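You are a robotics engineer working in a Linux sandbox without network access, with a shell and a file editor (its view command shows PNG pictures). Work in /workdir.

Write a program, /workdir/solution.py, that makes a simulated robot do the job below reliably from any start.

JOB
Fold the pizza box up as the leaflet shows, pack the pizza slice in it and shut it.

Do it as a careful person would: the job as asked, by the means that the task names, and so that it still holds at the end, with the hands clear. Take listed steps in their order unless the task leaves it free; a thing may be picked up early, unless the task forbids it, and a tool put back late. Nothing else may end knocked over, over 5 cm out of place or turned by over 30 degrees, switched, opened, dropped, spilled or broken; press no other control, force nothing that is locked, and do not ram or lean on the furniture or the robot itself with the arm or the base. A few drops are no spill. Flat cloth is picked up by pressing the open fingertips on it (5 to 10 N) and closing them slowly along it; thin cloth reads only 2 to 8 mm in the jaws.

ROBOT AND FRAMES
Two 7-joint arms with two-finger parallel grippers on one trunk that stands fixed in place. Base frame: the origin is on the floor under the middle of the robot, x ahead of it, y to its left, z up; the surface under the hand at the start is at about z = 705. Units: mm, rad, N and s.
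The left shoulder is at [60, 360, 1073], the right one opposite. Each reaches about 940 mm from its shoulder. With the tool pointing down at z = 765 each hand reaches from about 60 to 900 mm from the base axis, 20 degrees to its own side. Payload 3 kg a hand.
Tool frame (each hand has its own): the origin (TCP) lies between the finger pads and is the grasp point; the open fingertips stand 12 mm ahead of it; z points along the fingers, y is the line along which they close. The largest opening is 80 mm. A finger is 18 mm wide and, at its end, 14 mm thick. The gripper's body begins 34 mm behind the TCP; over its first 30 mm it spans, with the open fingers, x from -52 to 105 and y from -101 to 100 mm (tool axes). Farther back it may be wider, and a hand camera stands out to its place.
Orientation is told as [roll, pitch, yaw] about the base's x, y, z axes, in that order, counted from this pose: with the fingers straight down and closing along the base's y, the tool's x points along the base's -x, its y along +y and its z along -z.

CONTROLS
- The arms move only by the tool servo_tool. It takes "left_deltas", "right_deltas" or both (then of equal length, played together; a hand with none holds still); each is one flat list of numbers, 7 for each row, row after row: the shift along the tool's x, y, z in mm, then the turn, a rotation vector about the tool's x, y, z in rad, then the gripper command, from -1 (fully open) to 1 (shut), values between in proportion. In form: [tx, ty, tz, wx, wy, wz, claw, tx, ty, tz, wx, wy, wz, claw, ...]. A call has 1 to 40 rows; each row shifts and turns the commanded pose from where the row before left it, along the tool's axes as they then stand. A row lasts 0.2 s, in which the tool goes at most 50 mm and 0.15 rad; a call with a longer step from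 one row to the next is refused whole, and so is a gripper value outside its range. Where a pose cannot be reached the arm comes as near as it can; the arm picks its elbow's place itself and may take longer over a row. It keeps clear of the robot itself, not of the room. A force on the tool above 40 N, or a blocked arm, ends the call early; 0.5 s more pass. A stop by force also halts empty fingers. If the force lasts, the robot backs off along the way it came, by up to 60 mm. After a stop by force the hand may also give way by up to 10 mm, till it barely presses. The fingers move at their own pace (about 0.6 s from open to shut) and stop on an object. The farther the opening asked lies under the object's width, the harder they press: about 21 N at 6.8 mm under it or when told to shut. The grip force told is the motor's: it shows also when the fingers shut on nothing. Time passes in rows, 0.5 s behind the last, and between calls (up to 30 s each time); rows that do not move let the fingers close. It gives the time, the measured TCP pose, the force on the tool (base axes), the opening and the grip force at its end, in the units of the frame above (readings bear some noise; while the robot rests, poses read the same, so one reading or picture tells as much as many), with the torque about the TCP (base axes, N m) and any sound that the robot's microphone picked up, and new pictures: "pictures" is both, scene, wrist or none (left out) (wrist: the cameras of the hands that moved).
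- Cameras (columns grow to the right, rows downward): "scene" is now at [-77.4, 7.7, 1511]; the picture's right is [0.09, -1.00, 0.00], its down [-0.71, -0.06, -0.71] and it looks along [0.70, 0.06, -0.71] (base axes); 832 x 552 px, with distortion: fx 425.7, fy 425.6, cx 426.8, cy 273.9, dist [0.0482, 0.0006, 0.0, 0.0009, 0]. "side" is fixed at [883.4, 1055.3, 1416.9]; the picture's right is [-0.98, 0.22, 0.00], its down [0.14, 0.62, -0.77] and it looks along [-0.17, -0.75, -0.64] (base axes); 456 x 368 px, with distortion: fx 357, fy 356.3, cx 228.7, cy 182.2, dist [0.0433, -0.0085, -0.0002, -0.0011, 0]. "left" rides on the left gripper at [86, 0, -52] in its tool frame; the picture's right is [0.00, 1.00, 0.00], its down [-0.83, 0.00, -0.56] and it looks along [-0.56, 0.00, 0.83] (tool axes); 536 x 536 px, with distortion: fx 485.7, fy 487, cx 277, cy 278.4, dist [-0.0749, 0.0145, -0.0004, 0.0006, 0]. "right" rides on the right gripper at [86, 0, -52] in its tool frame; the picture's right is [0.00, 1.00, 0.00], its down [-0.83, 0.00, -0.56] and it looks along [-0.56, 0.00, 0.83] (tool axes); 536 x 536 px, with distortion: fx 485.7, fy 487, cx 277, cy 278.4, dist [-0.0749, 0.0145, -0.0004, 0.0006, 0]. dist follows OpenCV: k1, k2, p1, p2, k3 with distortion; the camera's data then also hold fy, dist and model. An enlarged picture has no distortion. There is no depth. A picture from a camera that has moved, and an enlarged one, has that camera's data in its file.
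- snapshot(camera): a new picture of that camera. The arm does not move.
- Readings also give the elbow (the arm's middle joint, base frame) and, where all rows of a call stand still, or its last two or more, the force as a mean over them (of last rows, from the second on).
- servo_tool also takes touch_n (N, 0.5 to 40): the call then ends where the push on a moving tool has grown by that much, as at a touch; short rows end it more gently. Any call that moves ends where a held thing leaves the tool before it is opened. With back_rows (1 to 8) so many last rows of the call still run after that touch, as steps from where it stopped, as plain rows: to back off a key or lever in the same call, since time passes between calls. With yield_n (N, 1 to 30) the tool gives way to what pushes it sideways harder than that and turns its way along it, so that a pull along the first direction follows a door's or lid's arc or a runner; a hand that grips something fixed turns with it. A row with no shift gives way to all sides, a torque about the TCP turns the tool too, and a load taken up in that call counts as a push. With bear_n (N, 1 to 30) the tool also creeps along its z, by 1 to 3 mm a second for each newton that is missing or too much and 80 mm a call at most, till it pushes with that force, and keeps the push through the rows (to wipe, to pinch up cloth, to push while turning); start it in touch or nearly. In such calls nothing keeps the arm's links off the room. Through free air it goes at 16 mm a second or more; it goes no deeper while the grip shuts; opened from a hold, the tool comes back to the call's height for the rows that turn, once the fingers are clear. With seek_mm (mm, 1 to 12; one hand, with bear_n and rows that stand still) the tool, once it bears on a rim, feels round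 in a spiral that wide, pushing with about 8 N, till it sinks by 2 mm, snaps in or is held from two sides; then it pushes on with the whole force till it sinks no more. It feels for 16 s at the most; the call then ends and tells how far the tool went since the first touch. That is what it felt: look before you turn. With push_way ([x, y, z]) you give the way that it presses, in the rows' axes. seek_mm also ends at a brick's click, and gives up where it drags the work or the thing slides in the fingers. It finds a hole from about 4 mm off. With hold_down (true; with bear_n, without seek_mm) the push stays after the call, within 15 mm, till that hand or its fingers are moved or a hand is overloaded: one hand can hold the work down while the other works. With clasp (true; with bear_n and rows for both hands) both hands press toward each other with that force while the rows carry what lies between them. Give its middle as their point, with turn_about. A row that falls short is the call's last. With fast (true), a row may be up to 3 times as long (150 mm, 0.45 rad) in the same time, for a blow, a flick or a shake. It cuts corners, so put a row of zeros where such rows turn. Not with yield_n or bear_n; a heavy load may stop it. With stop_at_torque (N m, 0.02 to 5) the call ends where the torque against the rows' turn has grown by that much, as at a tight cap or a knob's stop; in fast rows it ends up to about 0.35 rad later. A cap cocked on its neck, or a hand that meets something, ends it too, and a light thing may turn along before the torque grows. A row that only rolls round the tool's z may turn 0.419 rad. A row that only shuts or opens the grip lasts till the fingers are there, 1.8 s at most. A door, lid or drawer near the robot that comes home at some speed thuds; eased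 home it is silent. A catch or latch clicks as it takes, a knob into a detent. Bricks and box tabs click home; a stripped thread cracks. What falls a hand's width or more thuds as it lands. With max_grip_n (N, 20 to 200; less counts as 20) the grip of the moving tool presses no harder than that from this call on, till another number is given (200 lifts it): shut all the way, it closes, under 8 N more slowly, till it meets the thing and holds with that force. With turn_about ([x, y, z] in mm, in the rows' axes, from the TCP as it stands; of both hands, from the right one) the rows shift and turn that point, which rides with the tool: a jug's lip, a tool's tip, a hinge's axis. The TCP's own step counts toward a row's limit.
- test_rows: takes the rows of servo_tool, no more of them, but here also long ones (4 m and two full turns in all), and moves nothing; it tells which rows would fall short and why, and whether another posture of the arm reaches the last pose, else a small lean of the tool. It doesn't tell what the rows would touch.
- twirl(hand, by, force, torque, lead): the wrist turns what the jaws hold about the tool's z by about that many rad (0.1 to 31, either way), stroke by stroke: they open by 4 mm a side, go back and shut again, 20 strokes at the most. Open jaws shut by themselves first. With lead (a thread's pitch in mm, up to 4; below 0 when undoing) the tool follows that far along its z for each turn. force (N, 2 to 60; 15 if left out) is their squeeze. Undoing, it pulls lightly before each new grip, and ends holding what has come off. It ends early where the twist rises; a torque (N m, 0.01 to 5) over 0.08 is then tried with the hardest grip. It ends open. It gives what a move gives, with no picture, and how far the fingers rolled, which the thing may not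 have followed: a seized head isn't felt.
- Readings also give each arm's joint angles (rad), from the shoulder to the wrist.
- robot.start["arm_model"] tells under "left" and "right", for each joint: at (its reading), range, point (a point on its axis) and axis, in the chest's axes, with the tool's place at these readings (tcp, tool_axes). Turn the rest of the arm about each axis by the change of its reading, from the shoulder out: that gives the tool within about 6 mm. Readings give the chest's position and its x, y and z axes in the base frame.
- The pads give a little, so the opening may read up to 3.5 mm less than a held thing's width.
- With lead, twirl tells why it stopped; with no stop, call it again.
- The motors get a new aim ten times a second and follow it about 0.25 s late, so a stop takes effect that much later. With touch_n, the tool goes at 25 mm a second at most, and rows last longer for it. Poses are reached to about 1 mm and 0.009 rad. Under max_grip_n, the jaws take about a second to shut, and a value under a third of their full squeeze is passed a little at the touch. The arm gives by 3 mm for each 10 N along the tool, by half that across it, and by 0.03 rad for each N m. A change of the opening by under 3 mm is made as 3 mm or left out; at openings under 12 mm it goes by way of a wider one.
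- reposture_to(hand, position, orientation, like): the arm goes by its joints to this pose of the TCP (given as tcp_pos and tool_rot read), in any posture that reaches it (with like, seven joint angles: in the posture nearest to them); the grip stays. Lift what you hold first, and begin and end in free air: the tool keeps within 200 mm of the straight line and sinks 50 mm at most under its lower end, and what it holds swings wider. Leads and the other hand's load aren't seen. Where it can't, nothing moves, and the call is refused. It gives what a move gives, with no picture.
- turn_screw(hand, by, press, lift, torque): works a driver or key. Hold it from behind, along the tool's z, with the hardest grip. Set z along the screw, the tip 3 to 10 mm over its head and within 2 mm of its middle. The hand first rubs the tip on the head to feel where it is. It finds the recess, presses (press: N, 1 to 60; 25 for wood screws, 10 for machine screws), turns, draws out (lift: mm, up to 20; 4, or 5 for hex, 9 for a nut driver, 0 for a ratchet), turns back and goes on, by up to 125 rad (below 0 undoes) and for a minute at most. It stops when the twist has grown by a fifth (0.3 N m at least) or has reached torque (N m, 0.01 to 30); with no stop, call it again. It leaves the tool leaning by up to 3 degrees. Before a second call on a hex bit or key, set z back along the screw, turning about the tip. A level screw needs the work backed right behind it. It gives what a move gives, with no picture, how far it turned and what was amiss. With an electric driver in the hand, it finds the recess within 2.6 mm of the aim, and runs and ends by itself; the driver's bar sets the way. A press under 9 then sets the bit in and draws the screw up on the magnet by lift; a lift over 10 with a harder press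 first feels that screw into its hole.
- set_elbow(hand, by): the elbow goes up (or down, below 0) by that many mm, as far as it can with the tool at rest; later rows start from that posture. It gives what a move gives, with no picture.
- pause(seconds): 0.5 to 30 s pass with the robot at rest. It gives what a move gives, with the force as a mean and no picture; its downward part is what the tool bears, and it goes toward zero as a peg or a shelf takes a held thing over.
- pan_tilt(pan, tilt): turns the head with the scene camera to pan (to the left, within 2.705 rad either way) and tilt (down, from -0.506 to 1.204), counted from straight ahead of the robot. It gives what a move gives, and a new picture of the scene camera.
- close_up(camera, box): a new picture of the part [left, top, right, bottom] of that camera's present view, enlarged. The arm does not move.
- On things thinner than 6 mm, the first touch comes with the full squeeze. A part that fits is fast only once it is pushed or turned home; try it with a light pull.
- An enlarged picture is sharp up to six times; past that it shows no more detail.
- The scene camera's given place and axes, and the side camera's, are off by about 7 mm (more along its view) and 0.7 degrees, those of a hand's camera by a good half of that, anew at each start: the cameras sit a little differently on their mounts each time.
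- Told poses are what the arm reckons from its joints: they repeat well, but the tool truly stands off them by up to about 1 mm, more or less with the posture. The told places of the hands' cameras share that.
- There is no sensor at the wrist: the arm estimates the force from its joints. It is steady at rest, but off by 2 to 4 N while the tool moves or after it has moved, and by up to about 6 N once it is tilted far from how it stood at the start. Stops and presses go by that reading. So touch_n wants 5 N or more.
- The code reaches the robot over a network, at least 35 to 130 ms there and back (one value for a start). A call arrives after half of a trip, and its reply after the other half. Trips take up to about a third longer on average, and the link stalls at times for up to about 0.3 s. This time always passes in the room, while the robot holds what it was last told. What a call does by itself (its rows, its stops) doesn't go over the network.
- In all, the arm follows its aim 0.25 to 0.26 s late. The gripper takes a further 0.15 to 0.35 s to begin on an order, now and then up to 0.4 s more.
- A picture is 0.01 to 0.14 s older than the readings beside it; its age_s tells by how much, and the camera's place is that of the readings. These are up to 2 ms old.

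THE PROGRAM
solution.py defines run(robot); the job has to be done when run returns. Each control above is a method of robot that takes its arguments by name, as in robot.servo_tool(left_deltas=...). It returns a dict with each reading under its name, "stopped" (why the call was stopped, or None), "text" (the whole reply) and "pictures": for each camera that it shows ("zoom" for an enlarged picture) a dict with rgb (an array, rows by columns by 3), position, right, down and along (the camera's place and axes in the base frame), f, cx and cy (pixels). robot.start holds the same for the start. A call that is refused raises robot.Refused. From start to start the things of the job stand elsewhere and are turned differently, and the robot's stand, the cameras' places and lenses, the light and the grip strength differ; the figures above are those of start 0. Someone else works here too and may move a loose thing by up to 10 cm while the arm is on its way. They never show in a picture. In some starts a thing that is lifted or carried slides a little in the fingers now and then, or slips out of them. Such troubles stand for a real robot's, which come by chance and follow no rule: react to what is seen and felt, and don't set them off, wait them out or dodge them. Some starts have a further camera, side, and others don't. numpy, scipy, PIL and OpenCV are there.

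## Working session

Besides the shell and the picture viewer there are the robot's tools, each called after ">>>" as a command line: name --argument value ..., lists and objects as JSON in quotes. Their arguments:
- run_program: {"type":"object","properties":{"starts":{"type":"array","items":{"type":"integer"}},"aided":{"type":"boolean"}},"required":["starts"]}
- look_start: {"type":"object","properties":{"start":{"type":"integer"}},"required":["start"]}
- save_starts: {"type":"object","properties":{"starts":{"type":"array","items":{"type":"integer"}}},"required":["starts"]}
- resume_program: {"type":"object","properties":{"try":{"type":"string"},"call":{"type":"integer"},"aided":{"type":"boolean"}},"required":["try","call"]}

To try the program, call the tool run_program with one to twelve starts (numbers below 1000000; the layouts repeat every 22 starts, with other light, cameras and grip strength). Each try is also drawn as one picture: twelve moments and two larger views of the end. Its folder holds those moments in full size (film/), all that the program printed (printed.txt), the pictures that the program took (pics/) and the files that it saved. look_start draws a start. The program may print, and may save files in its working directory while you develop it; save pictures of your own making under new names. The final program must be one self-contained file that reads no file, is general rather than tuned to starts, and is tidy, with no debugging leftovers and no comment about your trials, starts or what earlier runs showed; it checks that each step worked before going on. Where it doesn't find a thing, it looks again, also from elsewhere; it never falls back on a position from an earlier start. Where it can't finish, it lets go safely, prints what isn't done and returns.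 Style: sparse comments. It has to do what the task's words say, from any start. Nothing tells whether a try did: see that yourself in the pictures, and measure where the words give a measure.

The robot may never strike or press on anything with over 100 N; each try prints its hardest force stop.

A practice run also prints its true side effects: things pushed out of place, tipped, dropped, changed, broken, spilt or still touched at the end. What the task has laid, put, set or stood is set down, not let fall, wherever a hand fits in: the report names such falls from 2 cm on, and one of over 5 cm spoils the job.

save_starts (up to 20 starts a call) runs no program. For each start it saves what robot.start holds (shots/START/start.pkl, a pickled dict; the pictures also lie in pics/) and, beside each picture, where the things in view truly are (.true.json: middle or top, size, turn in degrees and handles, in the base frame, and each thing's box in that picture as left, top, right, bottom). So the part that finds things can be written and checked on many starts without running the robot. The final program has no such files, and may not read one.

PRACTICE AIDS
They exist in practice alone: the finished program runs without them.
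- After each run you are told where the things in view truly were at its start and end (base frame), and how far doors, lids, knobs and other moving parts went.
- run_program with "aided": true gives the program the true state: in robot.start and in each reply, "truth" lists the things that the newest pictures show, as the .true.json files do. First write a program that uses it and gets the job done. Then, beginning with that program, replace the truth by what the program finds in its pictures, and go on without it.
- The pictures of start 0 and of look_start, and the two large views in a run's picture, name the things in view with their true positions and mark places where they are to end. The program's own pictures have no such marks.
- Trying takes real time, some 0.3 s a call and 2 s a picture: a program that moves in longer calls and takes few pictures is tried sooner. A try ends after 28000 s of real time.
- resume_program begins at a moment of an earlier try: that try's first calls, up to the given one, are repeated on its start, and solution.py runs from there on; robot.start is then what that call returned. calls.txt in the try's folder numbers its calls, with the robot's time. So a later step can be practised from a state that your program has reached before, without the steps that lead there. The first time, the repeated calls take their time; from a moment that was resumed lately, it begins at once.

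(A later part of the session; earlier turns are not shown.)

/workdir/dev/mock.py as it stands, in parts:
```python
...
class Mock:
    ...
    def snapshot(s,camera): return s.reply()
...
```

```bash
cd /workdir; sed -n 380,640p src/d_job.py; cat src/dbg.py; cat dev/res dev/tr
```

```text
        def seat(opening):
            move(*[at(-77, 22, 0, opening)] * 6)
            self.bear('right', 26, 18, may_slip=True)
            move(self.aim['right'].but(up=9, gap=opening + 4))
            self.sync('right')

        self.swing('right', at(-180, 110, 40, 45), 130)
        move(at(-165, 58, 40, 45, 20), max_grip_n=200)
        for v, z, lean in ((-122, 41, 42), (-98, 43, 46), (-77, 45, 46), (-76.5, 52, 20), (-76.5, 55, 0)):
            move(at(v, z, lean, 45, 5))
        for z, gap in zip((46, 38, 32, 28, 25, 23, 22, 22, 22), range(42, 17, -3)):
            move(at(-76, z, 0, gap, 3))
        for opening in (13, 10, 10.6, 9.5, 10, 10.3):
            move(*[at(-76, 22, 0, min(self.gap('right') - 3, 18)).but(gap=0)] * 4)
            for _ in range(5):  # rocking walks the tabs over the floor
                gap = self.gap('right')
                if gap < 10 or self.clicks:
                    break
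                move(*[at(-76, 22, lean, max(gap - 2 - i / 3, 9.4)).but(gap=0)
                       for i, lean in enumerate((2, 4, 6, 8, 10, 12, 12, 12, 9, 6, 3, 0, 0, 0))])
            seat(opening)
            if self.clicks:
                break
        else:
            move(*[at(-79, 26, 0, gap) for gap in range(20, OPEN + 1, 10)], at(-79, 90, 0, OPEN, 15))
            raise Trouble('the tabs do not click into the slots')
        if opening < 13:
            seat(13)
        self.folds.update(near=89, far=89, near_front=90, far_front=90, front=90, top=90, inner=90)
        self.let_go('right', 24, 70)
        self.swing('right', self.at(vec(0, -90, 120), ori(0), gap=30), 110)

    def fold_wing(self, name):
        self.hold(OVER_TRAY, 24)
        self.stand_up(name, AT_LID, 160, 8)
        self.expect(name, AT_LID, 80)

    def fold_flap(self):
        """The flap stays short of square: it is what wedges the lid shut."""
        self.hold(OVER_TRAY, 24)
        self.stand_up('flap', AT_FLAP, 115, 6)
        self.expect('flap', AT_FLAP, 54)

    def lid_slope(self):
        R, t = placed('lid', self.folds)
        _, v, z = R @ vec(0, 271, 1.5) + t - BACK_CREASE
        return np.degrees(np.arctan2(z, v))

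    def behind_lid(self, u, slope, out, R, tool, step):
        """An open hand at the lid's far edge, where that has turned about the back crease."""
        point = BACK_CREASE + u * U + 197 * (V * cos(slope) + Z * sin(slope)) + out * V
        return self.at(point, R, tool, gap=OPEN, step=step)

    def hoist_lid(self):
        """Lift the lid by a wing, so that it stays high enough for a finger to get under it."""
        wing, start = self.folds['near_wing'], self.folds['back']
        held = placed('near_wing', {'near_wing': 90})[0].T @ ori(-90, 0, 3)

        def at(back):
            R, t = placed('near_wing', {'near_wing': wing - back / 8, 'back': back})
            return self.at(R @ vec(-109, 212, 1.5) + t, turn(-back / 3, 0, 0) @ R @ held, TCP, step=8)

        self.pinch('left', at(start), 30)
        self.move('left', *map(at, np.linspace(start, 60, 13)))
        self.pause(5)
        self.folds.update(back=17, lid=6)
        self.move('left', *map(at, np.linspace(60, 24, 5)))
        self.let_go('left', 30)

    def raise_back(self):
        self.holding = None
        self.swivel.update(left=20, right=30)
        self.go(*AT_LID)
        self.see(AT_TRAY)
        self.swivel['right'] = 50
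        self.hold(ON_WALL, 18)
        self.go(*FROM_BEHIND)
        self.watch()
        if self.folds['back'] < 10:
            self.hoist_lid()
            self.expect('back', AT_BACK, 10)

        def at(slope, out=0, step=8):
            R = ori(-90, 0, np.interp(slope, (20, 85), (30, 20)))
            return self.behind_lid(86, slope, out, R, vec(-11, 0, 0), step)

        start = max(self.lid_slope() - 10, 10)
        self.swing('left', at(start, 50), 240)
        self.move('left', at(start, 50, 25), at(start, 12, 12), *map(at, np.linspace(start, 91, 13)))
        self.pause(6)
        self.folds.update(back=36, lid=8)
        self.move('left', *[at(slope, step=15) for slope in np.linspace(91, 38, 5)], at(36, 40, 40))
        self.expect('back', AT_BACK, 24)

    # ------------------------------------------------------------ packing and shutting

    def inside(self, piece, margin=0):
        B, o = frame(self.pose)
        corners = (on_table(piece, vec((-51, 0, 0), (51, 25, 0), (51, -25, 0))) - o) @ B
        return bool((np.abs(corners[:, :2]) < 74 + margin).all())

    def slice_floor(self, piece):
        if self.inside(piece, 12):
            return BOX_FLOOR
        return PLATE_FLOOR if np.linalg.norm(piece[:2] - self.plate) < 60 else 0

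    def seek_slice(self):
        for dx, dy, distance in ((0, 0, 340), (-60, 0, 460), (-60, -110, 440), (-60, 110, 440)):
            view = self.look('right', 0, 0, 12, distance, pose=(*self.plate + (dx, dy), 0))
            piece = find_slice(view, PLATE_FLOOR)
            if piece is not None:
                plate = find_plate(view, piece)
                self.plate = self.plate if plate is None else plate
                return piece
        raise Trouble('the slice is not to be seen')

    def over_slice(self, piece):
        """Go to above the slice and see that it lies still; gives its pose, and the hand's yaw on it."""
        for _ in range(4):
            piece = self.seek_slice() if piece is None else piece
            floor, facing = self.slice_floor(piece), 0 if cos(piece[2]) > -0.2 else 180
            self.swing('right', self.at(vec(0, 0, floor + 100), ori(facing), TCP, piece, gap=SLICE_WIDTH + 16), 100)
            seen = find_slice(self.view('right'), floor)
            if seen is not None and close(seen, piece, 3, 3):
                return (seen + piece) / 2 if abs(seen - piece)[2] < 3 else seen, facing
            piece = seen
        raise Trouble('the slice does not lie still')

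    def close_a_little(self):
        """The jaws make this order as their least step, 3 mm; being past it, they do not drive on."""
        self.pause(0.5)
        self.move('right', self.aim['right'].but(gap=self.gap('right') - 2.3), may_slip=True)
        self.pause(0.5)

    def take_slice(self, piece):
        """Set the jaws beside the narrow end and move them up the wedge till it fits; squeeze from just clear of it."""
        def at(along, **how):
            return self.at(vec(along, 0, self.slice_floor(piece) + SLICE_GRIP), ori(facing), TCP, piece, **how)

        for least in (1.3, 1.2, 1.1, 1):
            piece, facing = self.over_slice(piece)
            self.move('right', at(1).but(up=50), max_grip_n=200)
            self.move('right', at(1, step=5), touch_n=8)
            self.move('right', at(1, gap=SLICE_WIDTH + 3.3))
            self.close_a_little()
            self.move('right', at(12.5, step=1.5), may_slip=True)
            for along in np.arange(11.8, 4, -0.7):
                self.move('right', at(along), may_slip=True)
                if self.grip_force() < 0.25:
                    break
            grip = at(along - 0.8)
            self.move('right', grip, may_slip=True)
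            self.close_a_little()
            if self.grip_force() > least:
                return grip, facing
            self.release_slice()
        raise Trouble('the jaws do not get hold of the slice')

    def grip_force(self):
        """The reading is noisy, so it is taken as a mean."""
        readings = []
        for _ in range(4):
            self.pause(0.5)
            readings.append(self.now['right_gripper_force'])
        return np.mean(readings)

    def holds_slice(self):
        return self.now['right_gripper_force'] > 0.8 and not self.now['stopped'] or self.grip_force() > 0.4

    def carry(self, *way):
        for aim in way:
            for _ in range(5):
                self.move('right', aim, may_slip=True)
                arrived = not self.now['stopped']
                if not self.holds_slice():
                    raise Trouble('the slice has slipped out of the jaws')
                if arrived:
                    break

    def release_slice(self):
        here = self.aim['right'].but(gap=SLICE_WIDTH + 11, step=20)
        self.move('right', here, may_slip=True)
        self.move('right', here, here, here.but(up=90))

    def set_down(self, place):
        self.carry(place.but(up=30, step=15), place.but(up=10, step=10))
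        self.move('right', place.but(step=4), may_slip=True)
        self.release_slice()

    def pack(self):
        """A slice that has slipped into the box is taken up again and set down properly."""
        self.holding = None
        self.swivel['right'] = 30
        self.go(*FROM_BEHIND)
        piece = find_slice(self.see(AT_TRAY), BOX_FLOOR)
        if piece is None or not self.inside(piece, 12):
            piece = None
        elif self.laid and self.inside(piece):
            return
        self.laid = False
        grip, facing = self.take_slice(piece)
        place = self.at(vec(8 * cos(facing), 3, BOX_FLOOR + SLICE_GRIP), ori(facing), TCP)
        try:
            self.carry(grip.but(up=14, step=5), grip.but(up=80, step=12), place.but(up=82, step=20))
            self.watch()
        except Trouble:
            if self.holds_slice():
                self.carry(self.aim['right'].at_least(115), grip.but(up=80, step=20))
                self.set_down(grip)
            raise
        self.set_down(place)
        self.laid = True
        piece = find_slice(self.see(AT_TRAY), BOX_FLOOR)
        if piece is None or not self.inside(piece):
            raise Trouble('the slice is not in the box')

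    def shut(self):
        self.hold(ON_WALL, 18)
        self.watch()

        def behind(slope, out=0, step=8):
            R = ori(0, 0, np.interp(slope, (40, 85), (42, 36)))
            return self.behind_lid(0, slope, out, R, vec(0, -57, 0), step)

        def on_lid(lid, r):
            (Q, t), R = placed('lid', {'back': 90, 'lid': lid}), ori(0, 0, 37)
            point = Q @ vec(0, 133 + r, -7 * abs(R[:, 1] @ Q[:, 2])) + t
            return self.at(point, R, vec(0, -47, 12), step=4)

        def astride(lid, step=40):
            """One fingertip behind the back wall, the other on the lid."""
            return self.at(vec(0, 76.3, 48), ori(0, 0, 10 + 0.94 * (90 - lid)), vec(0, 40, 11.5), step=step)

        def on_flap(lid, flap, r, off=0, step=40):
            (Q, t), R = placed('flap', {'back': 90, 'lid': lid, 'flap': flap}), ori(90, 0, -40)
            return self.at(Q @ vec(0, 271 + r, -off - 8 * abs(R[:, 0] @ Q[:, 2])) + t, R, gap=0, step=step)

        start = self.lid_slope() - 13
        self.swing('left', behind(start, 40), 240)
        self.move('left', behind(start, 15, 25), *map(behind, np.linspace(start, 85, 7)))
        self.move('left', *[on_lid(*x) for x in ((0, 110), (15, 90), (30, 79), (43, 79))])
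        self.holding = None
        self.move('right', self.at(vec(86, -74, 76), ori(90, 0, -28), step=5),
                  self.at(vec(86, -125, 100), ori(90, 0, -35), step=15),
                  self.at(vec(0, -135, 140), ori(90, 0, -40), gap=0, step=20))
        self.sync('right')
        self.move('left', on_lid(52, 79), astride(61, 4))
        self.move('right', on_flap(61, 52, 35, 10, 15),
                  *[on_flap(61, flap, 35, step=4) for flap in np.linspace(52, 116, 8)])
        for lid, flap, r in ((65, 115, 33), (68, 114, 29), (72, 109, 22), (75, 105, 16)):
            self.play({'left': [astride(lid)] * 2, 'right': [on_flap(lid, flap, r)] * 2})
        self.move('right', on_flap(75, 105, 16, 20, 5), self.at(vec(0, -130, 130), ori(90, 0, -30), step=20))
        self.move('left', *map(astride, np.linspace(75, 91, 9)))
        self.pause(8)
        self.folds.update(back=88, lid=92, flap=88, near_wing=90, far_wing=90)
        last = self.aim['left']
        away = frame(self.pose)[0] @ V
        self.move('left', Aim(last.place + 4 * away + 15 * Z, last.axes, step=3),
                  Aim(last.place + 10 * away + 120 * Z, last.axes, step=20))
        self.go(*FROM_FRONT)
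        self.pause(3)


# ================================================================ test only
import pickle, sys
np.set_printoptions(suppress=True)
TRUE={'left side':'near','right side':'far','left front ear':'near_front','left back ear':'near_back','right front ear':'far_front','right back ear':'far_back','front wall':'front','wall top':'top','inner wall':'inner','back wall':'back','lid':'lid','lid flap':'flap','left lid wing':'near_wing','right lid wing':'far_wing'}
OPT=dict(last=99,fix=False,trace=(9,16),state=None)
def true_state(r):
    T={t['name']:t for t in r.get('truth') or []}; a={TRUE[n[10:]]:t['now'] for n,t in T.items() if n[10:] in TRUE and 'now' in t}
    P=[(vec(*PANELS[TRUE[n[10:]]][1]),vec(*t['pivot'][:2])) for n,t in T.items() if n[10:] in TRUE and (TRUE[n[10:]] in('near','far','front','back') or (TRUE[n[10:]] in('lid','flap') and abs(a.get('back',99))+abs(a.get('lid',99))<5))]
    pose=None
    if 'pizza box' in T: P.append((vec(0,0),vec(*T['pizza box']['centre'][:2])))
    if len(P)>1:
        X,Y=np.array([p[0] for p in P]),np.array([p[1] for p in P]); x,y=X-X.mean(0),Y-Y.mean(0)
        w=np.degrees(np.arctan2((x[:,0]*y[:,1]-x[:,1]*y[:,0]).sum(),(x*y).sum())); pose=vec(*Y.mean(0)-turn(0,0,w)[:2,:2]@X.mean(0),w)
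    return T,a,pose
def f1(x): return ','.join(f'{v:.1f}' for v in x)
class Proxy:
    def __init__(s,r): s.r=r; s.start=r.start; s.Refused=r.Refused; s.n=0; s.log=open('log.txt','w'); s.tr=open('trace.txt','w'); s.trace=False; s.said={}; s.angles={}; s.shot=r.start
    def note(s,*x): print(*x,file=s.tr,flush=True)
    def __getattr__(s,name):
        def call(**k):
            if s.trace and name=='servo_tool': k['pictures']='both'
            r=getattr(s.r,name)(**k); s.n+=1; s.shot=r if name=='snapshot' else s.shot; s.log.write(r['text']+'\n\n'); s.log.flush()
            f=sys._getframe(1); N=[]
            while f:
                if f.f_code.co_name not in('play','move','<lambda>','attempt','run','<module>','main'): N.append(f.f_code.co_name)
                f=f.f_back
            ex=' | '.join(l for l in r['text'].split('\n') if not l.startswith(('t:','left','right_','right joints','chest','head','stops so')))
            T,a,p=true_state(r); new={n:v for n,v in a.items() if abs(v-s.said.get(n,0))>1.5}; s.said.update(new); s.angles.update(a)
            hs=[h for h in HANDS if h+'_deltas' in k] ; j=s.job
            s.note(s.n,r.get('t',''),name[:4],'<'.join(N[:2]),*[f"{h[0]} tip {f1(frame(j.pose)[0].T@(vec(*r[h+'_tcp_pos'])+Rotation.from_euler('xyz',r[h+'_tool_rot']).as_matrix()@DOWN@TIP-frame(j.pose)[1]))} F {f1(frame(j.pose)[0].T@r[h+'_contact_force'])} g {r[h+'_finger_gap']} {r[h+'_gripper_force']}N" for h in hs],*[f'{n}={v:.0f}' for n,v in new.items()],'' if p is None else '@'+f1(p),'!'+ex[:150] if ex.strip() and name!='snapshot' else '')
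            return r
        return call
class Job(Job):
    def __init__(s,robot):
        robot=Proxy(robot); robot.job=s; super().__init__(robot); s.k=0
        if OPT['state']:
            s.__dict__.update(eval(OPT['state'],dict(array=np.array,np=np))); s.holding=globals().get(s.holding or ''); s.strained=set(HANDS); s.last_look=None
    def steps(s):
        def wrap(i,f):
            def g():
                s.robot.trace=i in OPT['trace']; print(f'[{i}]',end=' '); s.robot.note('STEP',i)
                st={k:getattr(s,k) for k in('pose','mounts','folds','plate','edge','swivel','clicks')}; st['holding']=next((k for k,v in globals().items() if v is s.holding and v is not None),None); st['first']=i
                print(i,s.robot.n,s.now['t'],repr(st).replace('\n',''),file=open('states.txt','a'))
                f()
            return g
        return [(n,wrap(i,f)) for i,(n,f) in enumerate(super().steps())][getattr(s,'first',0):OPT['last']+1]
    def view(s,hand):
        v=super().view(hand); s.k+=1; T,a,p=true_state(s.robot.shot)
        pickle.dump(dict(pic=s.robot.shot['pictures'][hand],hand=hand,mount=s.mounts[hand],pose=s.pose,holding=s.holding and s.holding[0],folds=dict(s.folds),look=s.last_look,T=T,a=a,p=p,by=sys._getframe(2).f_code.co_name,n=s.robot.n),open(f'v{s.robot.n:03d}.pkl','wb'))
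        return v
    def off(s,p): return f1([*(frame(p)[0].T[:2,:2]@(s.pose-p)[:2]),s.pose[2]-p[2]]) if p is not None else '?'
    def see(s,lookout,**ranges):
        v=super().see(lookout,**ranges); T,a,p=true_state(s.robot.shot); a=s.robot.angles
        tr={n:a.get(n,0)+(a.get('inner',0) if n=='top' else 0.7*(a.get('lid',0)-s.folds['lid']) if n=='back' else 0) for n in ranges}
        txt=' '.join(f"{n}={s.folds[n]:.0f}/{tr[n]:.0f}" for n in ranges)+f' ({s.off(p)} q{agreement(v,s.pose,s.folds):.1f})'
        print(txt,end=' '); s.robot.note('  SEE',txt)
        if OPT['fix']:
            for n in ranges:
                if abs(tr[n]-s.folds[n])>8: s.folds[n]=tr[n]
            if p is not None and s.mounts['left'].any() and (np.hypot(*(s.pose-p)[:2])>5 or abs(s.pose[2]-p[2])>2): s.pose=p
        return v
    def watch(s):
        try: super().watch()
        finally: T,a,p=true_state(s.robot.shot); print(f'W({s.off(p)})',end=' '); s.robot.note('  WATCH',s.off(p))
    def survey(s):
        super().survey(); T=true_state(s.robot.shot)[0]; print('edge',round(s.edge),'plate',s.plate.round(),T.get('pizza plate',{}).get('centre'),end=' ')
    def calibrate(s):
        super().calibrate(); print('cal',s.off(true_state(s.robot.shot)[2]),'at',s.pose.round(),end=' '); s.robot.note(s.mounts)
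#!/usr/bin/env python3
# dev/res RUN STEP LAST TRACE [nth]: builds a test solution that goes on at STEP of that run
import sys,os
run,step,last,trace=sys.argv[1:5]; nth=int(sys.argv[5]) if len(sys.argv)>5 else 0
L=[l for l in open(f'/workdir/runs/{run}/states.txt') if l.split()[0]==step][nth].split(' ',3)
open('/workdir/src/t.py','w').write(open('/workdir/src/dbg.py').read()+f'OPT.update(fix=False,last={last},trace=[{trace}],state={L[3].strip()!r})\n')
os.system('/workdir/src/mk t'); print('resume',run,'call',L[1])
#!/bin/bash
# dev/tr RUN FROM TO
sed -n "/^STEP $2/,/^STEP $3/p" /workdir/runs/$1/trace.txt | sed 's/ serv / /; s/@[-0-9.,]* //; s/roll_inner/ri/' | cut -c1-160 | grep -v "swing\|keep_el"
```

```bash
cd /workdir; for s in 233 239 242 234 232; do echo == $s; awk '{d=$2-p; p=$2; printf "%s:%s(%.1f) ", $1, substr($4,1,2), d}' runs/076_start$s/calls.txt | tr ' ' '\n' | sed -n 185,260p | tr '\n' ' '; echo; done; ls runs/076_start233
```

```text
== 233
185:se(3.3) 186:se(3.4) 187:se(2.6) 188:se(4.1) 189:se(1.3) 190:se(2.2) 191:se(1.1) 192:se(1.6) 193:re(0.8) 194:re(1.5) 195:se(1.6) 196:se(1.5) 197:sn(0.1) 198:se(1.0) 199:sn(0.1) 200:se(1.0) 201:se(3.2) 202:se(1.1) 203:se(3.2) 204:se(1.9) 205:se(1.6) 206:re(1.1) 207:sn(0.0) 208:se(1.7) 209:sn(0.0) 210:se(3.6) 211:re(1.2) 212:re(1.4) 213:se(2.2) 214:se(2.1) 215:sn(0.1) 216:se(2.2) 217:se(2.8) 218:se(1.5) 219:se(1.0) 220:se(0.7) 221:se(0.8) 222:se(0.9) 223:se(0.8) 224:se(0.8) 225:se(0.7) 226:se(0.8) 227:se(6.9) 228:se(2.4) 229:se(2.5) 230:sn(0.1) 231:se(2.9) 232:se(1.8) 233:se(7.2) 234:pa(8.5) 235:se(3.4) 236:se(2.3) 237:sn(0.1) 238:se(2.4) 239:se(2.8) 240:se(1.5) 241:se(0.8) 242:se(0.7) 243:se(0.8) 244:se(0.7) 245:se(0.8) 246:se(0.7) 247:se(7.0) 248:se(2.3) 249:se(3.4) 250:sn(0.0) 251:se(2.6) 252:se(2.5) 253:se(7.1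) 254:pa(8.6) 255:se(3.3) 256:se(2.4) 257:sn(0.0) 258:se(3.6) 259:re(1.0) 260:se(2.8) 
== 239
185:se(1.6) 186:se(1.6) 187:se(1.2) 188:se(1.4) 189:se(1.2) 190:se(1.2) 191:se(2.0) 192:se(1.7) 193:se(1.2) 194:se(1.2) 195:se(1.3) 196:se(1.9) 197:se(1.4) 198:se(1.8) 199:se(4.2) 200:se(1.4) 201:se(1.4) 202:se(1.8) 203:se(4.2) 204:se(1.4) 205:se(1.8) 206:se(4.3) 207:se(1.3) 208:se(3.6) 209:se(1.2) 210:se(1.6) 211:re(1.0) 212:re(1.6) 213:se(1.5) 214:se(2.4) 215:sn(0.1) 216:se(1.2) 217:sn(0.1) 218:se(1.9) 219:se(3.0) 220:se(1.2) 221:se(2.8) 222:se(2.0) 223:se(2.2) 224:re(2.1) 225:sn(0.1) 226:se(1.7) 227:sn(0.1) 228:se(3.7) 229:re(1.2) 230:re(1.5) 231:se(2.2) 232:se(2.2) 233:sn(0.1) 234:se(2.3) 235:se(2.9) 236:se(1.6) 237:se(1.0) 238:se(0.8) 239:se(1.0) 240:se(0.8) 241:se(0.8) 242:se(0.8) 243:se(0.8) 244:se(0.9) 245:se(0.8) 246:se(7.0) 247:se(2.4) 248:se(2.6) 249:sn(0.1) 250:se(2.6) 251:se(1.8) 252:se(7.2) 253:pa(8.6) 254:se(3.4) 255:se(2.6) 256:sn(0.1) 257:se(3.2) 258:se(2.8) 259:se(1.6) 260:se(0.8) 
== 242
185:se(2.4) 186:se(2.2) 187:se(2.1) 188:se(3.6) 189:se(1.1) 190:se(2.7) 191:se(1.6) 192:se(1.5) 193:se(1.4) 194:se(1.1) 195:se(1.4) 196:se(1.1) 197:se(1.2) 198:se(1.4) 199:se(1.5) 200:se(1.2) 201:se(1.3) 202:se(1.3) 203:se(1.2) 204:se(1.4) 205:se(1.7) 206:se(4.2) 207:se(1.2) 208:se(2.2) 209:se(1.1) 210:se(1.5) 211:re(0.9) 212:re(1.5) 213:se(1.6) 214:se(1.5) 215:sn(0.1) 216:se(1.1) 217:sn(0.1) 218:se(1.0) 219:se(3.0) 220:se(1.2) 221:se(2.5) 222:se(2.0) 223:se(1.3) 224:re(1.2) 225:sn(0.0) 226:se(2.4) 227:sn(0.1) 228:se(3.6) 229:re(1.2) 230:re(1.4) 231:se(2.2) 232:se(2.1) 233:sn(0.1) 234:se(2.5) 235:se(3.5) 236:se(1.2) 237:se(0.8) 238:se(0.7) 239:se(0.8) 240:se(0.7) 241:se(0.8) 242:se(6.9) 243:se(2.4) 244:se(2.7) 245:sn(0.0) 246:se(2.5) 247:se(1.8) 248:se(7.1) 249:pa(8.6) 250:se(3.3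) 251:se(2.4) 252:sn(0.0) 253:se(2.4) 254:se(3.2) 255:se(1.6) 256:se(0.9) 257:se(0.8) 258:se(0.7) 259:se(0.8) 260:se(0.7) 
== 234
185:se(0.8) 186:se(0.7) 187:se(0.8) 188:se(0.7) 189:se(0.8) 190:se(8.5) 191:se(2.0) 192:se(2.5) 193:se(2.4) 194:sn(0.0) 195:se(2.4) 196:se(1.8) 197:se(7.1) 198:pa(8.6) 199:se(3.3) 200:se(2.3) 201:sn(0.0) 202:se(2.0) 203:se(4.4) 204:se(1.1) 205:se(7.9) 206:pa(8.6) 207:se(1.5) 208:se(1.8) 209:se(2.7) 210:se(1.9) 211:se(2.5) 212:se(1.8) 213:se(1.6) 214:se(1.3) 215:se(1.2) 216:se(1.3) 217:se(1.2) 218:se(1.2) 219:se(1.5) 220:se(1.4) 221:se(1.3) 222:se(1.3) 223:se(1.2) 224:se(1.3) 225:se(1.7) 226:se(1.8) 227:se(4.1) 228:se(1.3) 229:se(1.3) 230:se(1.8) 231:se(4.1) 232:se(1.3) 233:se(1.4) 234:se(1.7) 235:se(4.2) 236:se(1.2) 237:se(1.4) 238:se(1.7) 239:se(4.2) 240:se(1.2) 241:se(1.8) 242:se(4.1) 243:se(1.3) 244:se(2.2) 245:se(1.1) 246:se(1.5) 247:re(0.8) 248:re(1.4) 249:se(1.6) 250:se(1.6) 251:sn(0.0) 252:se(1.2) 253:sn(0.1) 254:se(1.0) 255:se(3.0) 256:se(1.1) 257:se(2.9) 258:se(2.2) 259:se(2.1) 260:sn(0.0) 
== 232
185:se(1.4) 186:se(1.1) 187:se(1.3) 188:se(1.4) 189:se(1.0) 190:se(1.3) 191:se(1.2) 192:se(1.3) 193:se(1.3) 194:se(1.7) 195:se(3.5) 196:se(2.6) 197:se(4.2) 198:se(1.2) 199:se(2.4) 200:se(1.2) 201:se(1.4) 202:re(1.5) 203:se(1.6) 204:se(1.6) 205:sn(0.1) 206:se(1.0) 207:sn(0.1) 208:se(1.1) 209:se(3.0) 210:se(1.1) 211:se(3.0) 212:se(2.0) 213:se(2.1) 214:sn(0.1) 215:se(1.6) 216:sn(0.1) 217:se(3.6) 218:re(1.1) 219:re(1.5) 220:se(2.2) 221:se(2.1) 222:sn(0.1) 223:se(2.2) 224:re(1.9) 225:se(2.8) 226:se(1.5) 227:se(0.8) 228:se(1.0) 229:se(0.7) 230:se(0.8) 231:se(0.9) 232:se(7.0) 233:se(2.4) 234:se(2.5) 235:sn(0.1) 236:se(2.5) 237:se(1.9) 238:se(7.2) 239:pa(8.5) 240:se(3.4) 241:se(2.4) 242:sn(0.1) 243:se(2.4) 244:se(2.8) 245:se(1.3) 246:se(1.0) 247:se(0.8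) 248:se(0.8) 249:se(0.7) 250:se(0.8) 251:se(0.8) 252:se(6.9) 253:se(2.5) 254:se(3.3) 255:sn(0.1) 256:se(2.7) 257:se(2.5) 258:se(7.1) 259:pa(8.6) 260:se(3.4) 
calls.txt
film
film.png
pics
printed.txt
solution.py
```

```bash
cd /workdir; sed -n 640,720p src/d_job.py; for s in 233 239 242; do echo == $s; awk '{d=$2-p; p=$2; printf "%s:%s(%.1f) ", $1, substr($4,1,2), d}' runs/076_start$s/calls.txt | tr ' ' '\n' | sed -n 1,186p | tr '\n' ' ' | sed 's/:se//g'; echo; done
```

```text
        self.pause(3)
        self.expect('lid', FROM_BEHIND, 82)

    # ------------------------------------------------------------ when a step fails

    def free_hands(self):
        """Let go of what is pinched and lift both hands clear."""
        self.holding = None
        for hand in HANDS:
            self.sync(hand)
            if 1 < self.gap(hand) < 38:
                self.move(hand, self.aim[hand].but(gap=self.gap(hand) + 14), may_slip=True)
        self.play({hand: [self.aim[hand].but(up=30, step=8), self.aim[hand].but(up=30).at_least(250)]
                   for hand in HANDS}, may_slip=True)
        self.strained.update(HANDS)

    def recover(self):
        self.free_hands()
        if self.last_look:
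            self.go(*FROM_FRONT)
            self.go(*FROM_BEHIND)
            lookout, limits = self.last_look
            self.see(lookout, **limits)
        if self.folds['front'] == 90 and not close(self.pose, lid_place(self.plate, self.edge), 30, 10):
            self.place_tray()


def attempt(job, step, tries=5):
    for i in range(tries):
        try:
            if i:
                job.recover()
            step()
            return True
        except (Trouble, job.robot.Refused) as trouble:
            print(f'  {trouble}')
    return False


def run(robot):
    job = Job(robot)
    steps = job.steps()
    for i, (name, step) in enumerate(steps):
        if not attempt(job, step):
            try:
                job.free_hands()
            except (Trouble, robot.Refused) as trouble:
                print(f'  {trouble}')
            print('Not done:', '; '.join(name for name, _ in steps[i:]))
            return
    print('The box is folded, packed and shut.')
== 233
1:sn(0.1) 2(3.8) 3:sn(0.1) 4(2.6) 5:sn(0.0) 6(3.1) 7(2.2) 8(2.1) 9(2.4) 10(2.1) 11(2.1) 12(4.8) 13(1.6) 14(3.3) 15(1.7) 16(1.6) 17:sn(0.0) 18(6.6) 19:sn(0.0) 20(3.1) 21:sn(0.0) 22(3.1) 23:sn(0.1) 24(4.7) 25:re(1.2) 26:re(1.6) 27:sn(0.0) 28(2.6) 29:sn(0.0) 30(3.0) 31:sn(0.0) 32(2.4) 33(2.2) 34(2.1) 35:sn(0.1) 36(3.4) 37(2.7) 38(1.6) 39(1.0) 40(0.9) 41(0.8) 42(0.7) 43(0.8) 44(7.3) 45(2.4) 46(3.7) 47:sn(0.1) 48(3.6) 49:re(1.8) 50:re(1.4) 51:re(1.4) 52(1.8) 53(7.1) 54(3.6) 55:pa(6.5) 56(3.6) 57(2.1) 58(2.7) 59:sn(0.0) 60(2.7) 61(2.7) 62(1.6) 63(0.7) 64(1.0) 65(0.7) 66(0.8) 67(0.7) 68(0.8) 69(0.7) 70(0.8) 71(0.8) 72(0.7) 73(7.4) 74(2.5) 75(3.1) 76:sn(0.1) 77(2.7) 78(1.7) 79(7.2) 80(3.5) 81:pa(6.6) 82(3.6) 83(1.5) 84(2.7) 85:sn(0.0) 86(1.7) 87(0.9) 88(2.2) 89(2.1) 90(2.7) 91(4.1) 92(1.2) 93(8.5) 94:pa(8.6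) 95(3.7) 96(2.5) 97(3.0) 98(4.3) 99(1.1) 100(8.6) 101:pa(8.5) 102(3.8) 103(2.7) 104(4.3) 105(2.2) 106(2.1) 107(1.4) 108(2.2) 109(4.3) 110(1.2) 111(8.5) 112:pa(8.6) 113(3.7) 114(2.0) 115(2.9) 116(4.3) 117(1.1) 118(8.6) 119:pa(8.6) 120(3.7) 121(2.2) 122(2.1) 123(2.7) 124:sn(0.1) 125(2.3) 126(2.8) 127(1.5) 128(0.8) 129(0.9) 130(1.0) 131(0.7) 132(0.8) 133(0.7) 134(0.8) 135(8.7) 136(1.9) 137(2.5) 138(3.2) 139:sn(0.0) 140(2.4) 141(2.5) 142(3.5) 143(1.2) 144(2.5) 145(1.2) 146(3.3) 147(1.2) 148(1.6) 149(3.3) 150:sn(0.1) 151(3.3) 152(2.2) 153(2.1) 154(2.3) 155(1.7) 156(7.2) 157:pa(8.5) 158(3.4) 159(2.3) 160:sn(0.0) 161(2.1) 162(5.1) 163(1.2) 164(7.3) 165:pa(8.6) 166(1.5) 167(1.8) 168(2.7) 169(1.1) 170(2.6) 171(1.5) 172(1.6) 173(1.3) 174(1.2) 175(1.4) 176(1.1) 177(1.2) 178(0.9) 179(1.5) 180(1.2) 181(1.3) 182(1.3) 183(1.2) 184(1.6) 185(3.3) 186(3.4) 
== 239
1:sn(0.1) 2(3.2) 3:sn(0.1) 4(2.8) 5:sn(0.2) 6(3.1) 7:re(1.2) 8:re(1.5) 9:re(1.5) 10(2.2) 11(2.2) 12(2.4) 13(2.2) 14(2.2) 15(4.7) 16(1.6) 17(3.4) 18:re(1.2) 19:re(1.6) 20(1.6) 21(1.6) 22:sn(0.2) 23(6.6) 24:re(1.3) 25:re(1.3) 26:sn(0.1) 27(3.0) 28:sn(0.1) 29(3.0) 30:re(1.2) 31:re(1.5) 32:sn(0.2) 33(4.8) 34:sn(0.1) 35(2.7) 36:sn(0.0) 37(3.2) 38:sn(0.1) 39(2.2) 40(2.2) 41(2.2) 42:sn(0.2) 43(2.8) 44(2.8) 45(1.2) 46(1.1) 47(0.8) 48(1.1) 49(0.8) 50(0.8) 51(0.8) 52(0.8) 53(0.8) 54(0.9) 55(2.2) 56(1.0) 57(1.1) 58(0.8) 59(0.9) 60(7.4) 61(2.6) 62(3.8) 63:sn(0.1) 64(3.1) 65(2.6) 66(7.2) 67(3.7) 68:pa(6.6) 69(3.6) 70(1.4) 71(2.7) 72:sn(0.1) 73(2.7) 74(2.8) 75(1.7) 76(0.7) 77(0.9) 78(0.8) 79(1.0) 80(1.0) 81(1.0) 82(0.8) 83(0.8) 84(0.9) 85(0.8) 86(7.4) 87(2.6) 88(3.0) 89:sn(0.1) 90(3.0) 91(1.8) 92(7.2) 93(3.7) 94:pa(6.6) 95(3.6) 96(1.4) 97(3.3) 98:sn(0.1) 99(1.8) 100(1.1) 101(2.2) 102(2.2) 103(2.8) 104(3.4) 105(1.2) 106(8.7) 107:pa(8.6) 108(3.8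) 109(2.8) 110(3.0) 111(3.9) 112(1.2) 113(8.7) 114:pa(8.6) 115(3.8) 116(1.8) 117(3.6) 118(2.2) 119(2.3) 120(1.5) 121(2.2) 122(3.9) 123(1.2) 124(8.6) 125:pa(8.6) 126(3.8) 127(2.1) 128(3.0) 129(3.3) 130(1.2) 131(8.6) 132:pa(8.6) 133(3.8) 134(2.8) 135(2.3) 136(2.7) 137:sn(0.1) 138(2.3) 139(2.8) 140(1.7) 141(1.0) 142(0.8) 143(1.0) 144(1.0) 145(0.8) 146(0.8) 147(0.8) 148(8.8) 149(2.0) 150(2.4) 151(3.2) 152:sn(0.1) 153(2.3) 154(2.0) 155(3.4) 156(2.0) 157(2.6) 158(1.2) 159(3.5) 160(1.2) 161(1.6) 162(3.4) 163:sn(0.1) 164(3.5) 165(2.2) 166(2.2) 167(2.2) 168(1.8) 169(7.3) 170:pa(8.6) 171(3.4) 172(3.0) 173:sn(0.1) 174(2.1) 175(4.6) 176(1.2) 177(7.9) 178:pa(8.6) 179(1.6) 180(2.0) 181(2.6) 182(2.0) 183(2.6) 184(1.6) 185(1.6) 186(1.6) 
== 242
1:sn(0.1) 2(3.5) 3:re(1.2) 4:re(1.6) 5:sn(0.1) 6(3.4) 7:re(1.1) 8:re(1.7) 9:re(1.6) 10:sn(0.0) 11(3.0) 12(2.1) 13(2.2) 14(2.5) 15(2.2) 16(2.1) 17(3.0) 18(1.6) 19(3.3) 20(1.6) 21(1.5) 22:sn(0.1) 23(6.6) 24:re(1.2) 25:re(1.2) 26:sn(0.0) 27(3.0) 28:sn(0.1) 29(2.9) 30:re(1.1) 31:re(1.5) 32:sn(0.1) 33(4.7) 34:sn(0.1) 35(2.5) 36:sn(0.1) 37(3.1) 38:sn(0.1) 39(2.3) 40(2.1) 41(2.2) 42:sn(0.0) 43(3.4) 44(2.8) 45(1.1) 46(0.8) 47(0.7) 48(0.8) 49(0.7) 50(0.8) 51(0.7) 52(0.8) 53(7.3) 54(2.4) 55(3.7) 56:sn(0.1) 57(3.4) 58(1.8) 59(7.1) 60(3.6) 61:pa(6.5) 62(3.7) 63(1.5) 64(3.3) 65:sn(0.1) 66(3.4) 67(2.7) 68(1.6) 69(0.7) 70(0.8) 71(0.7) 72(0.8) 73(0.7) 74(0.8) 75(0.7) 76(0.8) 77(7.4) 78(3.1) 79(3.7) 80:sn(0.0) 81(2.7) 82(2.5) 83(7.2) 84(3.5) 85:pa(6.6) 86(4.3) 87(1.3) 88(2.6) 89:sn(0.0) 90(1.8) 91(1.0) 92(2.1) 93(2.2) 94(1.9) 95(3.3) 96(1.2) 97(8.6) 98:pa(8.5) 99(3.8) 100(2.3) 101(3.2) 102(4.0) 103(1.1) 104(8.7) 105:pa(8.5) 106(3.8) 107(2.4) 108(3.5) 109(2.2) 110(2.1) 111(1.4) 112(1.5) 113(4.1) 114(1.1) 115(8.7) 116:pa(8.6) 117(3.7) 118(1.8) 119(3.0) 120(4.2) 121(1.2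) 122(8.5) 123:pa(8.6) 124(3.7) 125(2.0) 126(2.1) 127(2.7) 128:sn(0.1) 129(2.2) 130(2.8) 131(1.5) 132(0.8) 133(0.7) 134(0.8) 135(0.7) 136(0.8) 137(0.7) 138(0.8) 139(0.7) 140(8.6) 141(1.9) 142(3.1) 143(2.4) 144:sn(0.0) 145(2.3) 146(1.8) 147(7.1) 148:pa(8.6) 149(3.3) 150(2.9) 151:sn(0.1) 152(3.3) 153(4.7) 154(1.1) 155(7.4) 156:pa(8.6) 157(1.5) 158(1.8) 159(2.5) 160(1.2) 161(2.5) 162(1.6) 163(1.5) 164(1.4) 165(1.1) 166(1.4) 167(1.1) 168(1.2) 169(1.4) 170(1.0) 171(1.2) 172(1.3) 173(1.2) 174(1.5) 175(1.8) 176(2.0) 177(1.1) 178(2.6) 179(1.1) 180(3.4) 181(1.1) 182(2.3) 183(1.0) 184:sn(0.0) 185(2.4) 186(2.2) 
```

```bash
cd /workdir
cat > dev/probe.py <<'E'
import numpy as np
def show(r):
    print(r['text'][:1500])
    for t in r.get('truth') or []:
        if 'now' in t and 'pizza' in t['name']: print('  ',t['name'][10:],t['now'],t.get('centre'),t.get('pivot'))
        elif t['name']=='pizza box': print('  ',t)
def run(robot):
    show(robot.start)
    for c in ('left','right','scene','side'):
        try: r=robot.snapshot(camera=c)
        except Exception as e: print(e); continue
        print(c,[(t['name'][10:],t['now']) for t in r.get('truth') or [] if 'now' in t and 'pizza' in t['name']])
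E
cp dev/probe.py solution.py
```

```text
(no output)
```

>>> resume_program --try "076_start233" --call 142 --aided true

```text
start 233: the program ran to its end; ended at 369 s after 4 calls; force stops 1, the hardest at 40 N; side effects: slice box lid is still touched; picture: runs/077_start233/film.png
truly, at the start (base frame, mm): pizza box middle [589.0, 66.0, 706.0], turned 26.0 degrees; pizza slice middle [584.0, -278.0, 726.0], turned -76.0 degrees; pizza box inside top [588.0, 67.0, 708.0], turned 26.0 degrees; pizza box back wall middle [543.0, 159.0, 706.0], turned to -0.0 degrees (shut 90.0, open 0.0); pizza box lid middle [500.0, 247.0, 706.0], turned to 0.0 degrees (shut 90.0, open 0.0); pizza box left back ear middle [450.0, 109.0, 706.0], turned to 0.0 degrees (shut 90.0, open 0.0); pizza box left lid wing middle [414.0, 209.0, 706.0], turned to 0.0 degrees (shut 90.0, open 0.0); pizza box right lid wing middle [583.0, 292.0, 706.0], turned to 0.0 degrees (shut 90.0, open 0.0); pizza box right back ear middle [640.0, 202.0, 706.0], turned to 0.0 degrees (shut 90.0, open 0.0); pizza plate middle [588.0, -276.0, 714.0], turned -76.0 degrees; pizza box lid flap middle [458.0, 332.0, 706.0], turned to 0.0 degrees (shut 90.0, open 0.0); pizza box left side middle [494.0, 19.0, 706.0], turned to -0.0 degrees (shut 90.0, open 0.0); pizza box right side middle [684.0, 113.0, 706.0], turned to -0.0 degrees (shut 90.0, open 0.0); coffee mill crank middle [740.0, -637.0, 903.0], turned to 0.0 degrees (shut 0.0, open 360.0); pizza box front wall middle [635.0, -27.0, 706.0], turned to -0.0 degrees (shut 90.0, open 0.0); coffee mill middle [740.0, -570.0, 788.0], turned -90.0 degrees
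truly, at the end (base frame, mm): pizza box middle [528.0, 205.0, 707.0], turned 1.0 degrees; pizza slice middle [584.0, -278.0, 726.0], turned -76.0 degrees; pizza box inside top [528.0, 206.0, 708.0], turned 1.0 degrees; pizza box back wall middle [527.0, 308.0, 707.0], turned to -0.0 degrees (shut 90.0, open 0.0); pizza box inner wall middle [530.0, 40.0, 725.0], turned to 1.5 degrees (shut 90.0, open 0.0); pizza box lid middle [526.0, 407.0, 706.0], turned to 0.0 degrees (shut 90.0, open 0.0); pizza box wall top middle [530.0, 68.0, 709.0], turned to 28.4 degrees (shut 90.0, open 0.0); pizza box right back ear middle [575.0, 278.0, 737.0], turned to 86.8 degrees (shut 90.0, open 0.0); pizza box left back ear middle [479.0, 276.0, 737.0], turned to 87.0 degrees (shut 90.0, open 0.0); pizza box right lid wing middle [620.0, 411.0, 707.0], turned to 0.1 degrees (shut 90.0, open 0.0); pizza box front wall middle [529.0, 101.0, 707.0], turned to 0.4 degrees (shut 90.0, open 0.0); pizza box left lid wing middle [431.0, 409.0, 707.0], turned to 0.2 degrees (shut 90.0, open 0.0); pizza box left front ear middle [481.0, 131.0, 737.0], turned to 85.7 degrees (shut 90.0, open 0.0); pizza box right front ear middle [577.0, 132.0, 737.0], turned to 85.5 degrees (shut 90.0, open 0.0); pizza box lid flap middle [524.0, 501.0, 707.0], turned to 0.1 degrees (shut 90.0, open 0.0); pizza box right side middle [606.0, 206.0, 736.0], turned to 88.0 degrees (shut 90.0, open 0.0)
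truly, parts that move: pizza box back wall turns from 90 (shut) to 0 (open) degrees: -0 at the start, -2.8 to 1.1 on the way, -0 at the end; pizza box lid turns from 90 (shut) to 0 (open) degrees: 0 at the start, 0 to 2.1 on the way, 0 at the end; pizza box left back ear turns from 90 (shut) to 0 (open) degrees: 0 at the start, -27.8 to 147.3 on the way, 87 at the end; pizza box left lid wing turns from 90 (shut) to 0 (open) degrees: 0 at the start, 0 to 0.2 on the way, 0.2 at the end; pizza box right lid wing turns from 90 (shut) to 0 (open) degrees: 0 at the start, 0 to 0.1 on the way, 0.1 at the end; pizza box right back ear turns from 90 (shut) to 0 (open) degrees: 0 at the start, -28 to 146.8 on the way, 86.8 at the end; pizza box lid flap turns from 90 (shut) to 0 (open) degrees: 0 at the start, 0 to 0.1 on the way, 0.1 at the end; pizza box left side turns from 90 (shut) to 0 (open) degrees: -0 at the start, -0 to 148.2 on the way, 87.7 at the end
094, -4.887]
chest position: [0.3, 0.3, 1072.9]
chest axes: [[1.0, 0.0, -0.0001], [0.0, 1.0, 0.0], [0.0001, 0.0, 1.0]]
head pan, tilt: [-0.014, 0.866]
stops so far: 1, the hardest at 40 N
stopped in row 15 (right hand): the force on the tool passed its limit at 40 N (the readings are from after the stop); the commanded pose is now the measured one
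   {'name': 'pizza box', 'centre': [528.0, 205.0, 707.0], 'size': [153.0, 148.0, 3.0], 'yaw': 1.0, 'tilt': 0, 'foot_top_z': [705.0, 708.0]}
   back wall -0.0 [527.0, 308.0, 707.0] [527.0, 279.0, 707.0]
   inner wall 1.5 [530.0, 40.0, 725.0] [530.0, 66.0, 710.0]
   lid 0.0 [526.0, 407.0, 706.0] [527.0, 338.0, 706.0]
   wall top 28.4 [530.0, 68.0, 709.0] [530.0, 72.0, 707.0]
   right back ear 86.8 [575.0, 278.0, 737.0] [605.0, 276.0, 737.0]
   left back ear 87.0 [479.0, 276.0, 737.0] [450.0, 274.0, 737.0]
   right lid wing 0.1 [620.0, 411.0, 707.0] [598.0, 408.0, 706.0]
   front wall 0.4 [529.0, 101.0, 707.0] [529.0, 131.0, 706.0]
   left lid wing 0.2 [431.0, 409.0, 707.0] [454.0, 406.0, 706.0]
   left front ear 85.7 [481.0, 131.0, 737.0] [451.0, 133.0, 737.0]
   right front ear 85.5 [577.0, 132.0, 737.0] [607.0, 135.0, 737.0]
   lid flap 0.1 [524.0, 501.0, 707.0] [525.0, 476.0, 706.0]
   right side 88.0 [606.0, 206.0, 736.0] [605.0, 206.0, 707.0]
left [('back wall', -0.0), ('inner wall', 1.5), ('lid', 0.0), ('wall top', 28.4), ('right back ear', 86.8), ('left back ear', 87.0), ('right lid wing', 0.1), ('front wall', 0.4), ('left lid wing', 0.2), ('left front ear', 85.7), ('right front ear', 85.5), ('lid flap', 0.1), ('right side', 88.0)]
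right [('back wall', -0.0), ('inner wall', 1.5), ('lid', 0.0), ('wall top', 28.4), ('right back ear', 86.8), ('left back ear', 87.0), ('right lid wing', 0.1), ('front wall', 0.4), ('left lid wing', 0.2), ('left front ear', 85.7), ('right front ear', 85.5), ('lid flap', 0.1), ('right side', 88.0)]
scene [('back wall', -0.0), ('inner wall', 1.5), ('lid', 0.0), ('wall top', 28.4), ('right back ear', 86.8), ('left back ear', 87.0), ('right lid wing', 0.1), ('front wall', 0.4), ('left lid wing', 0.2), ('left front ear', 85.7), ('right front ear', 85.5), ('lid flap', 0.1), ('right side', 88.0)]
side [('back wall', -0.0), ('inner wall', 1.5), ('lid', 0.0), ('wall top', 28.4), ('right back ear', 86.8), ('left back ear', 87.0), ('right lid wing', 0.1), ('front wall', 0.4), ('left lid wing', 0.2), ('left front ear', 85.7), ('right front ear', 85.5), ('lid flap', 0.1), ('right side', 88.0)]
```

```bash
cd /workdir; head -22 runs/077_start233/printed.txt | cut -c1-200; ls runs/077_start233/pics | tail -8; ls runs/076_start233/pics | awk -F_ '$1>120 && $1<175' | tr '\n' ' '
```

```text
t: 368.7
left_tcp_pos: [527.1, 355.0, 722.6]
left_tool_rot: [0.0, -0.415, -1.56]
left_contact_force: [-1.7, -1.4, 2.2]
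left_wrist_torque: [0.07, -0.09, 0.28]
left_finger_gap: 80.0
left_gripper_force: 0.1
left_joint angles: [-1.176, 1.004, 0.843, 2.321, -0.913, 0.417, -1.201]
left_elbow: [230.9, 609.0, 1196.9]
right_tcp_pos: [529.3, 5.8, 761.4]
right_tool_rot: [0.0, 0.002, 0.012]
right_contact_force: [0.5, -0.4, 0.1]
right_wrist_torque: [0.14, -0.12, -0.03]
right_finger_gap: 8.0
right_gripper_force: 3.2
right_joint angles: [0.492, 0.667, 0.159, 2.005, -0.209, 0.485, 0.791]
right_elbow: [282.9, -226.1, 1271.1]
right joints allow a turn about the tool's z of: [2.094, -4.887]
chest position: [0.3, 0.3, 1072.9]
chest axes: [[1.0, 0.0, -0.0001], [0.0, 1.0, 0.0], [0.0001, 0.0, 1.0]]
head pan, tilt: [-0.014, 0.866]
stops so far: 1, the hardest at 40 N
178_left.json
178_left.png
179_right.json
179_right.png
180_scene.json
180_scene.png
181_side.json
181_side.png
156_right.json 156_right.png 173_right.json 173_right.png 
```

```bash
cd /workdir; python3 -c "
from PIL import Image
fs=['runs/076_start233/pics/173_right.png','runs/077_start233/pics/179_right.png','runs/077_start233/pics/178_left.png','runs/077_start233/pics/181_side.png']
W=Image.new('RGB',(1072,1072))
for i,f in enumerate(fs): W.paste(Image.open(f).convert('RGB'),(i%2*536,i//2*536))
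W.save('/tmp/c.png')"; grep -h "right" runs/075_start2*/trace.txt | head -0; for r in runs/075_start*; do dev/tr ${r#runs/} 8 9 | grep "push<" | sed -n 2,4p | cut -c1-150; echo; done | head -60
```

```text
153 384.8 push<stand_up r tip 1.3,-115.9,33.8 F 0.9,-1.1,3.6 g 0.0 26.5N inner=15 top=123 
155 397.5 push<stand_up r tip 0.4,-198.3,42.1 F -0.9,-1.6,0.0 g 0.0 25.5N inner=6 top=73 

144 380.6 push<stand_up r tip 0.4,-119.2,31.5 F -1.5,-0.6,2.0 g 0.0 0.1N inner=123 top=20 front=3 
146 392.7 push<stand_up r tip 0.2,-200.8,42.1 F -1.4,0.5,0.4 g 0.0 0.0N inner=73 top=9 front=0 

149 376.5 push<stand_up r tip -0.2,-119.1,32.4 F -0.7,-1.6,1.4 g 0.0 14.8N inner=126 top=17 front=4 
151 388.6 push<stand_up r tip 0.1,-201.1,42.6 F 0.9,2.3,-0.6 g 0.0 14.1N inner=74 top=7 front=1 

154 375.8 push<stand_up r tip -1.2,-119.3,34.1 F 1.4,-1.1,1.8 g 0.0 21.7N inner=14 top=119 
156 387.7 push<stand_up r tip -1.3,-201.6,43.0 F 1.7,-0.9,-1.6 g 0.0 21.5N inner=5 top=70 

157 396.4 push<stand_up r tip -0.3,-119.0,31.1 F -1.6,-2.6,1.1 g 0.0 0.1N inner=125 top=19 front=4 
159 408.7 push<stand_up r tip -0.6,-200.9,41.4 F -0.7,0.5,-0.4 g 0.0 0.0N inner=74 top=8 front=0 

152 384.1 push<stand_up r tip -0.7,-118.3,33.5 F 1.3,-0.9,4.3 g 0.0 17.6N inner=12 top=122 
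154 396.1 push<stand_up r tip -0.6,-201.9,42.6 F 1.2,1.7,1.2 g 0.0 17.5N inner=4 top=72 

165 414.8 push<stand_up r tip 0.3,-119.8,30.9 F 1.0,-3.1,1.4 g 0.2 0.1N inner=119 top=25 lid=0 front=3 back=-0 
167 426.8 push<stand_up r tip -0.4,-201.7,40.9 F -0.0,-0.1,-0.5 g 0.5 0.0N inner=71 top=12 front=1 

154 389.0 push<stand_up r tip 0.4,-119.1,33.8 F -1.5,-0.3,3.7 g 0.8 0.0N inner=14 top=120 
156 401.8 push<stand_up r tip -0.5,-201.4,43.0 F -1.0,1.4,-0.7 g 0.8 0.0N inner=5 top=71 

148 379.9 push<stand_up r tip 0.5,-116.6,32.7 F 3.2,0.8,4.5 g 0.0 33.3N inner=16 top=121 
150 391.8 push<stand_up r tip 0.6,-199.3,42.0 F 3.6,1.6,0.0 g 0.0 33.3N inner=7 top=72 

147 374.5 push<stand_up r tip 0.4,-115.6,34.1 F -1.0,-0.3,2.3 g 0.0 16.7N inner=11 top=125 
149 386.6 push<stand_up r tip 0.7,-198.9,43.6 F -0.5,1.6,-0.9 g 0.0 16.6N inner=2 top=74 

167 410.7 push<stand_up r tip 0.0,-118.0,32.5 F -0.7,0.5,2.3 g 0.0 21.4N inner=12 top=123 
169 422.7 push<stand_up r tip 0.1,-201.1,42.0 F -0.4,0.5,-1.6 g 0.0 21.6N inner=4 top=72 

156 372.0 push<stand_up r tip -0.2,-117.9,33.0 F -1.4,-1.1,4.6 g 0.0 16.7N inner=14 top=120 
158 383.9 push<stand_up r tip -0.1,-201.5,42.5 F -0.3,1.6,0.6 g 0.0 16.8N inner=6 top=70 
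```

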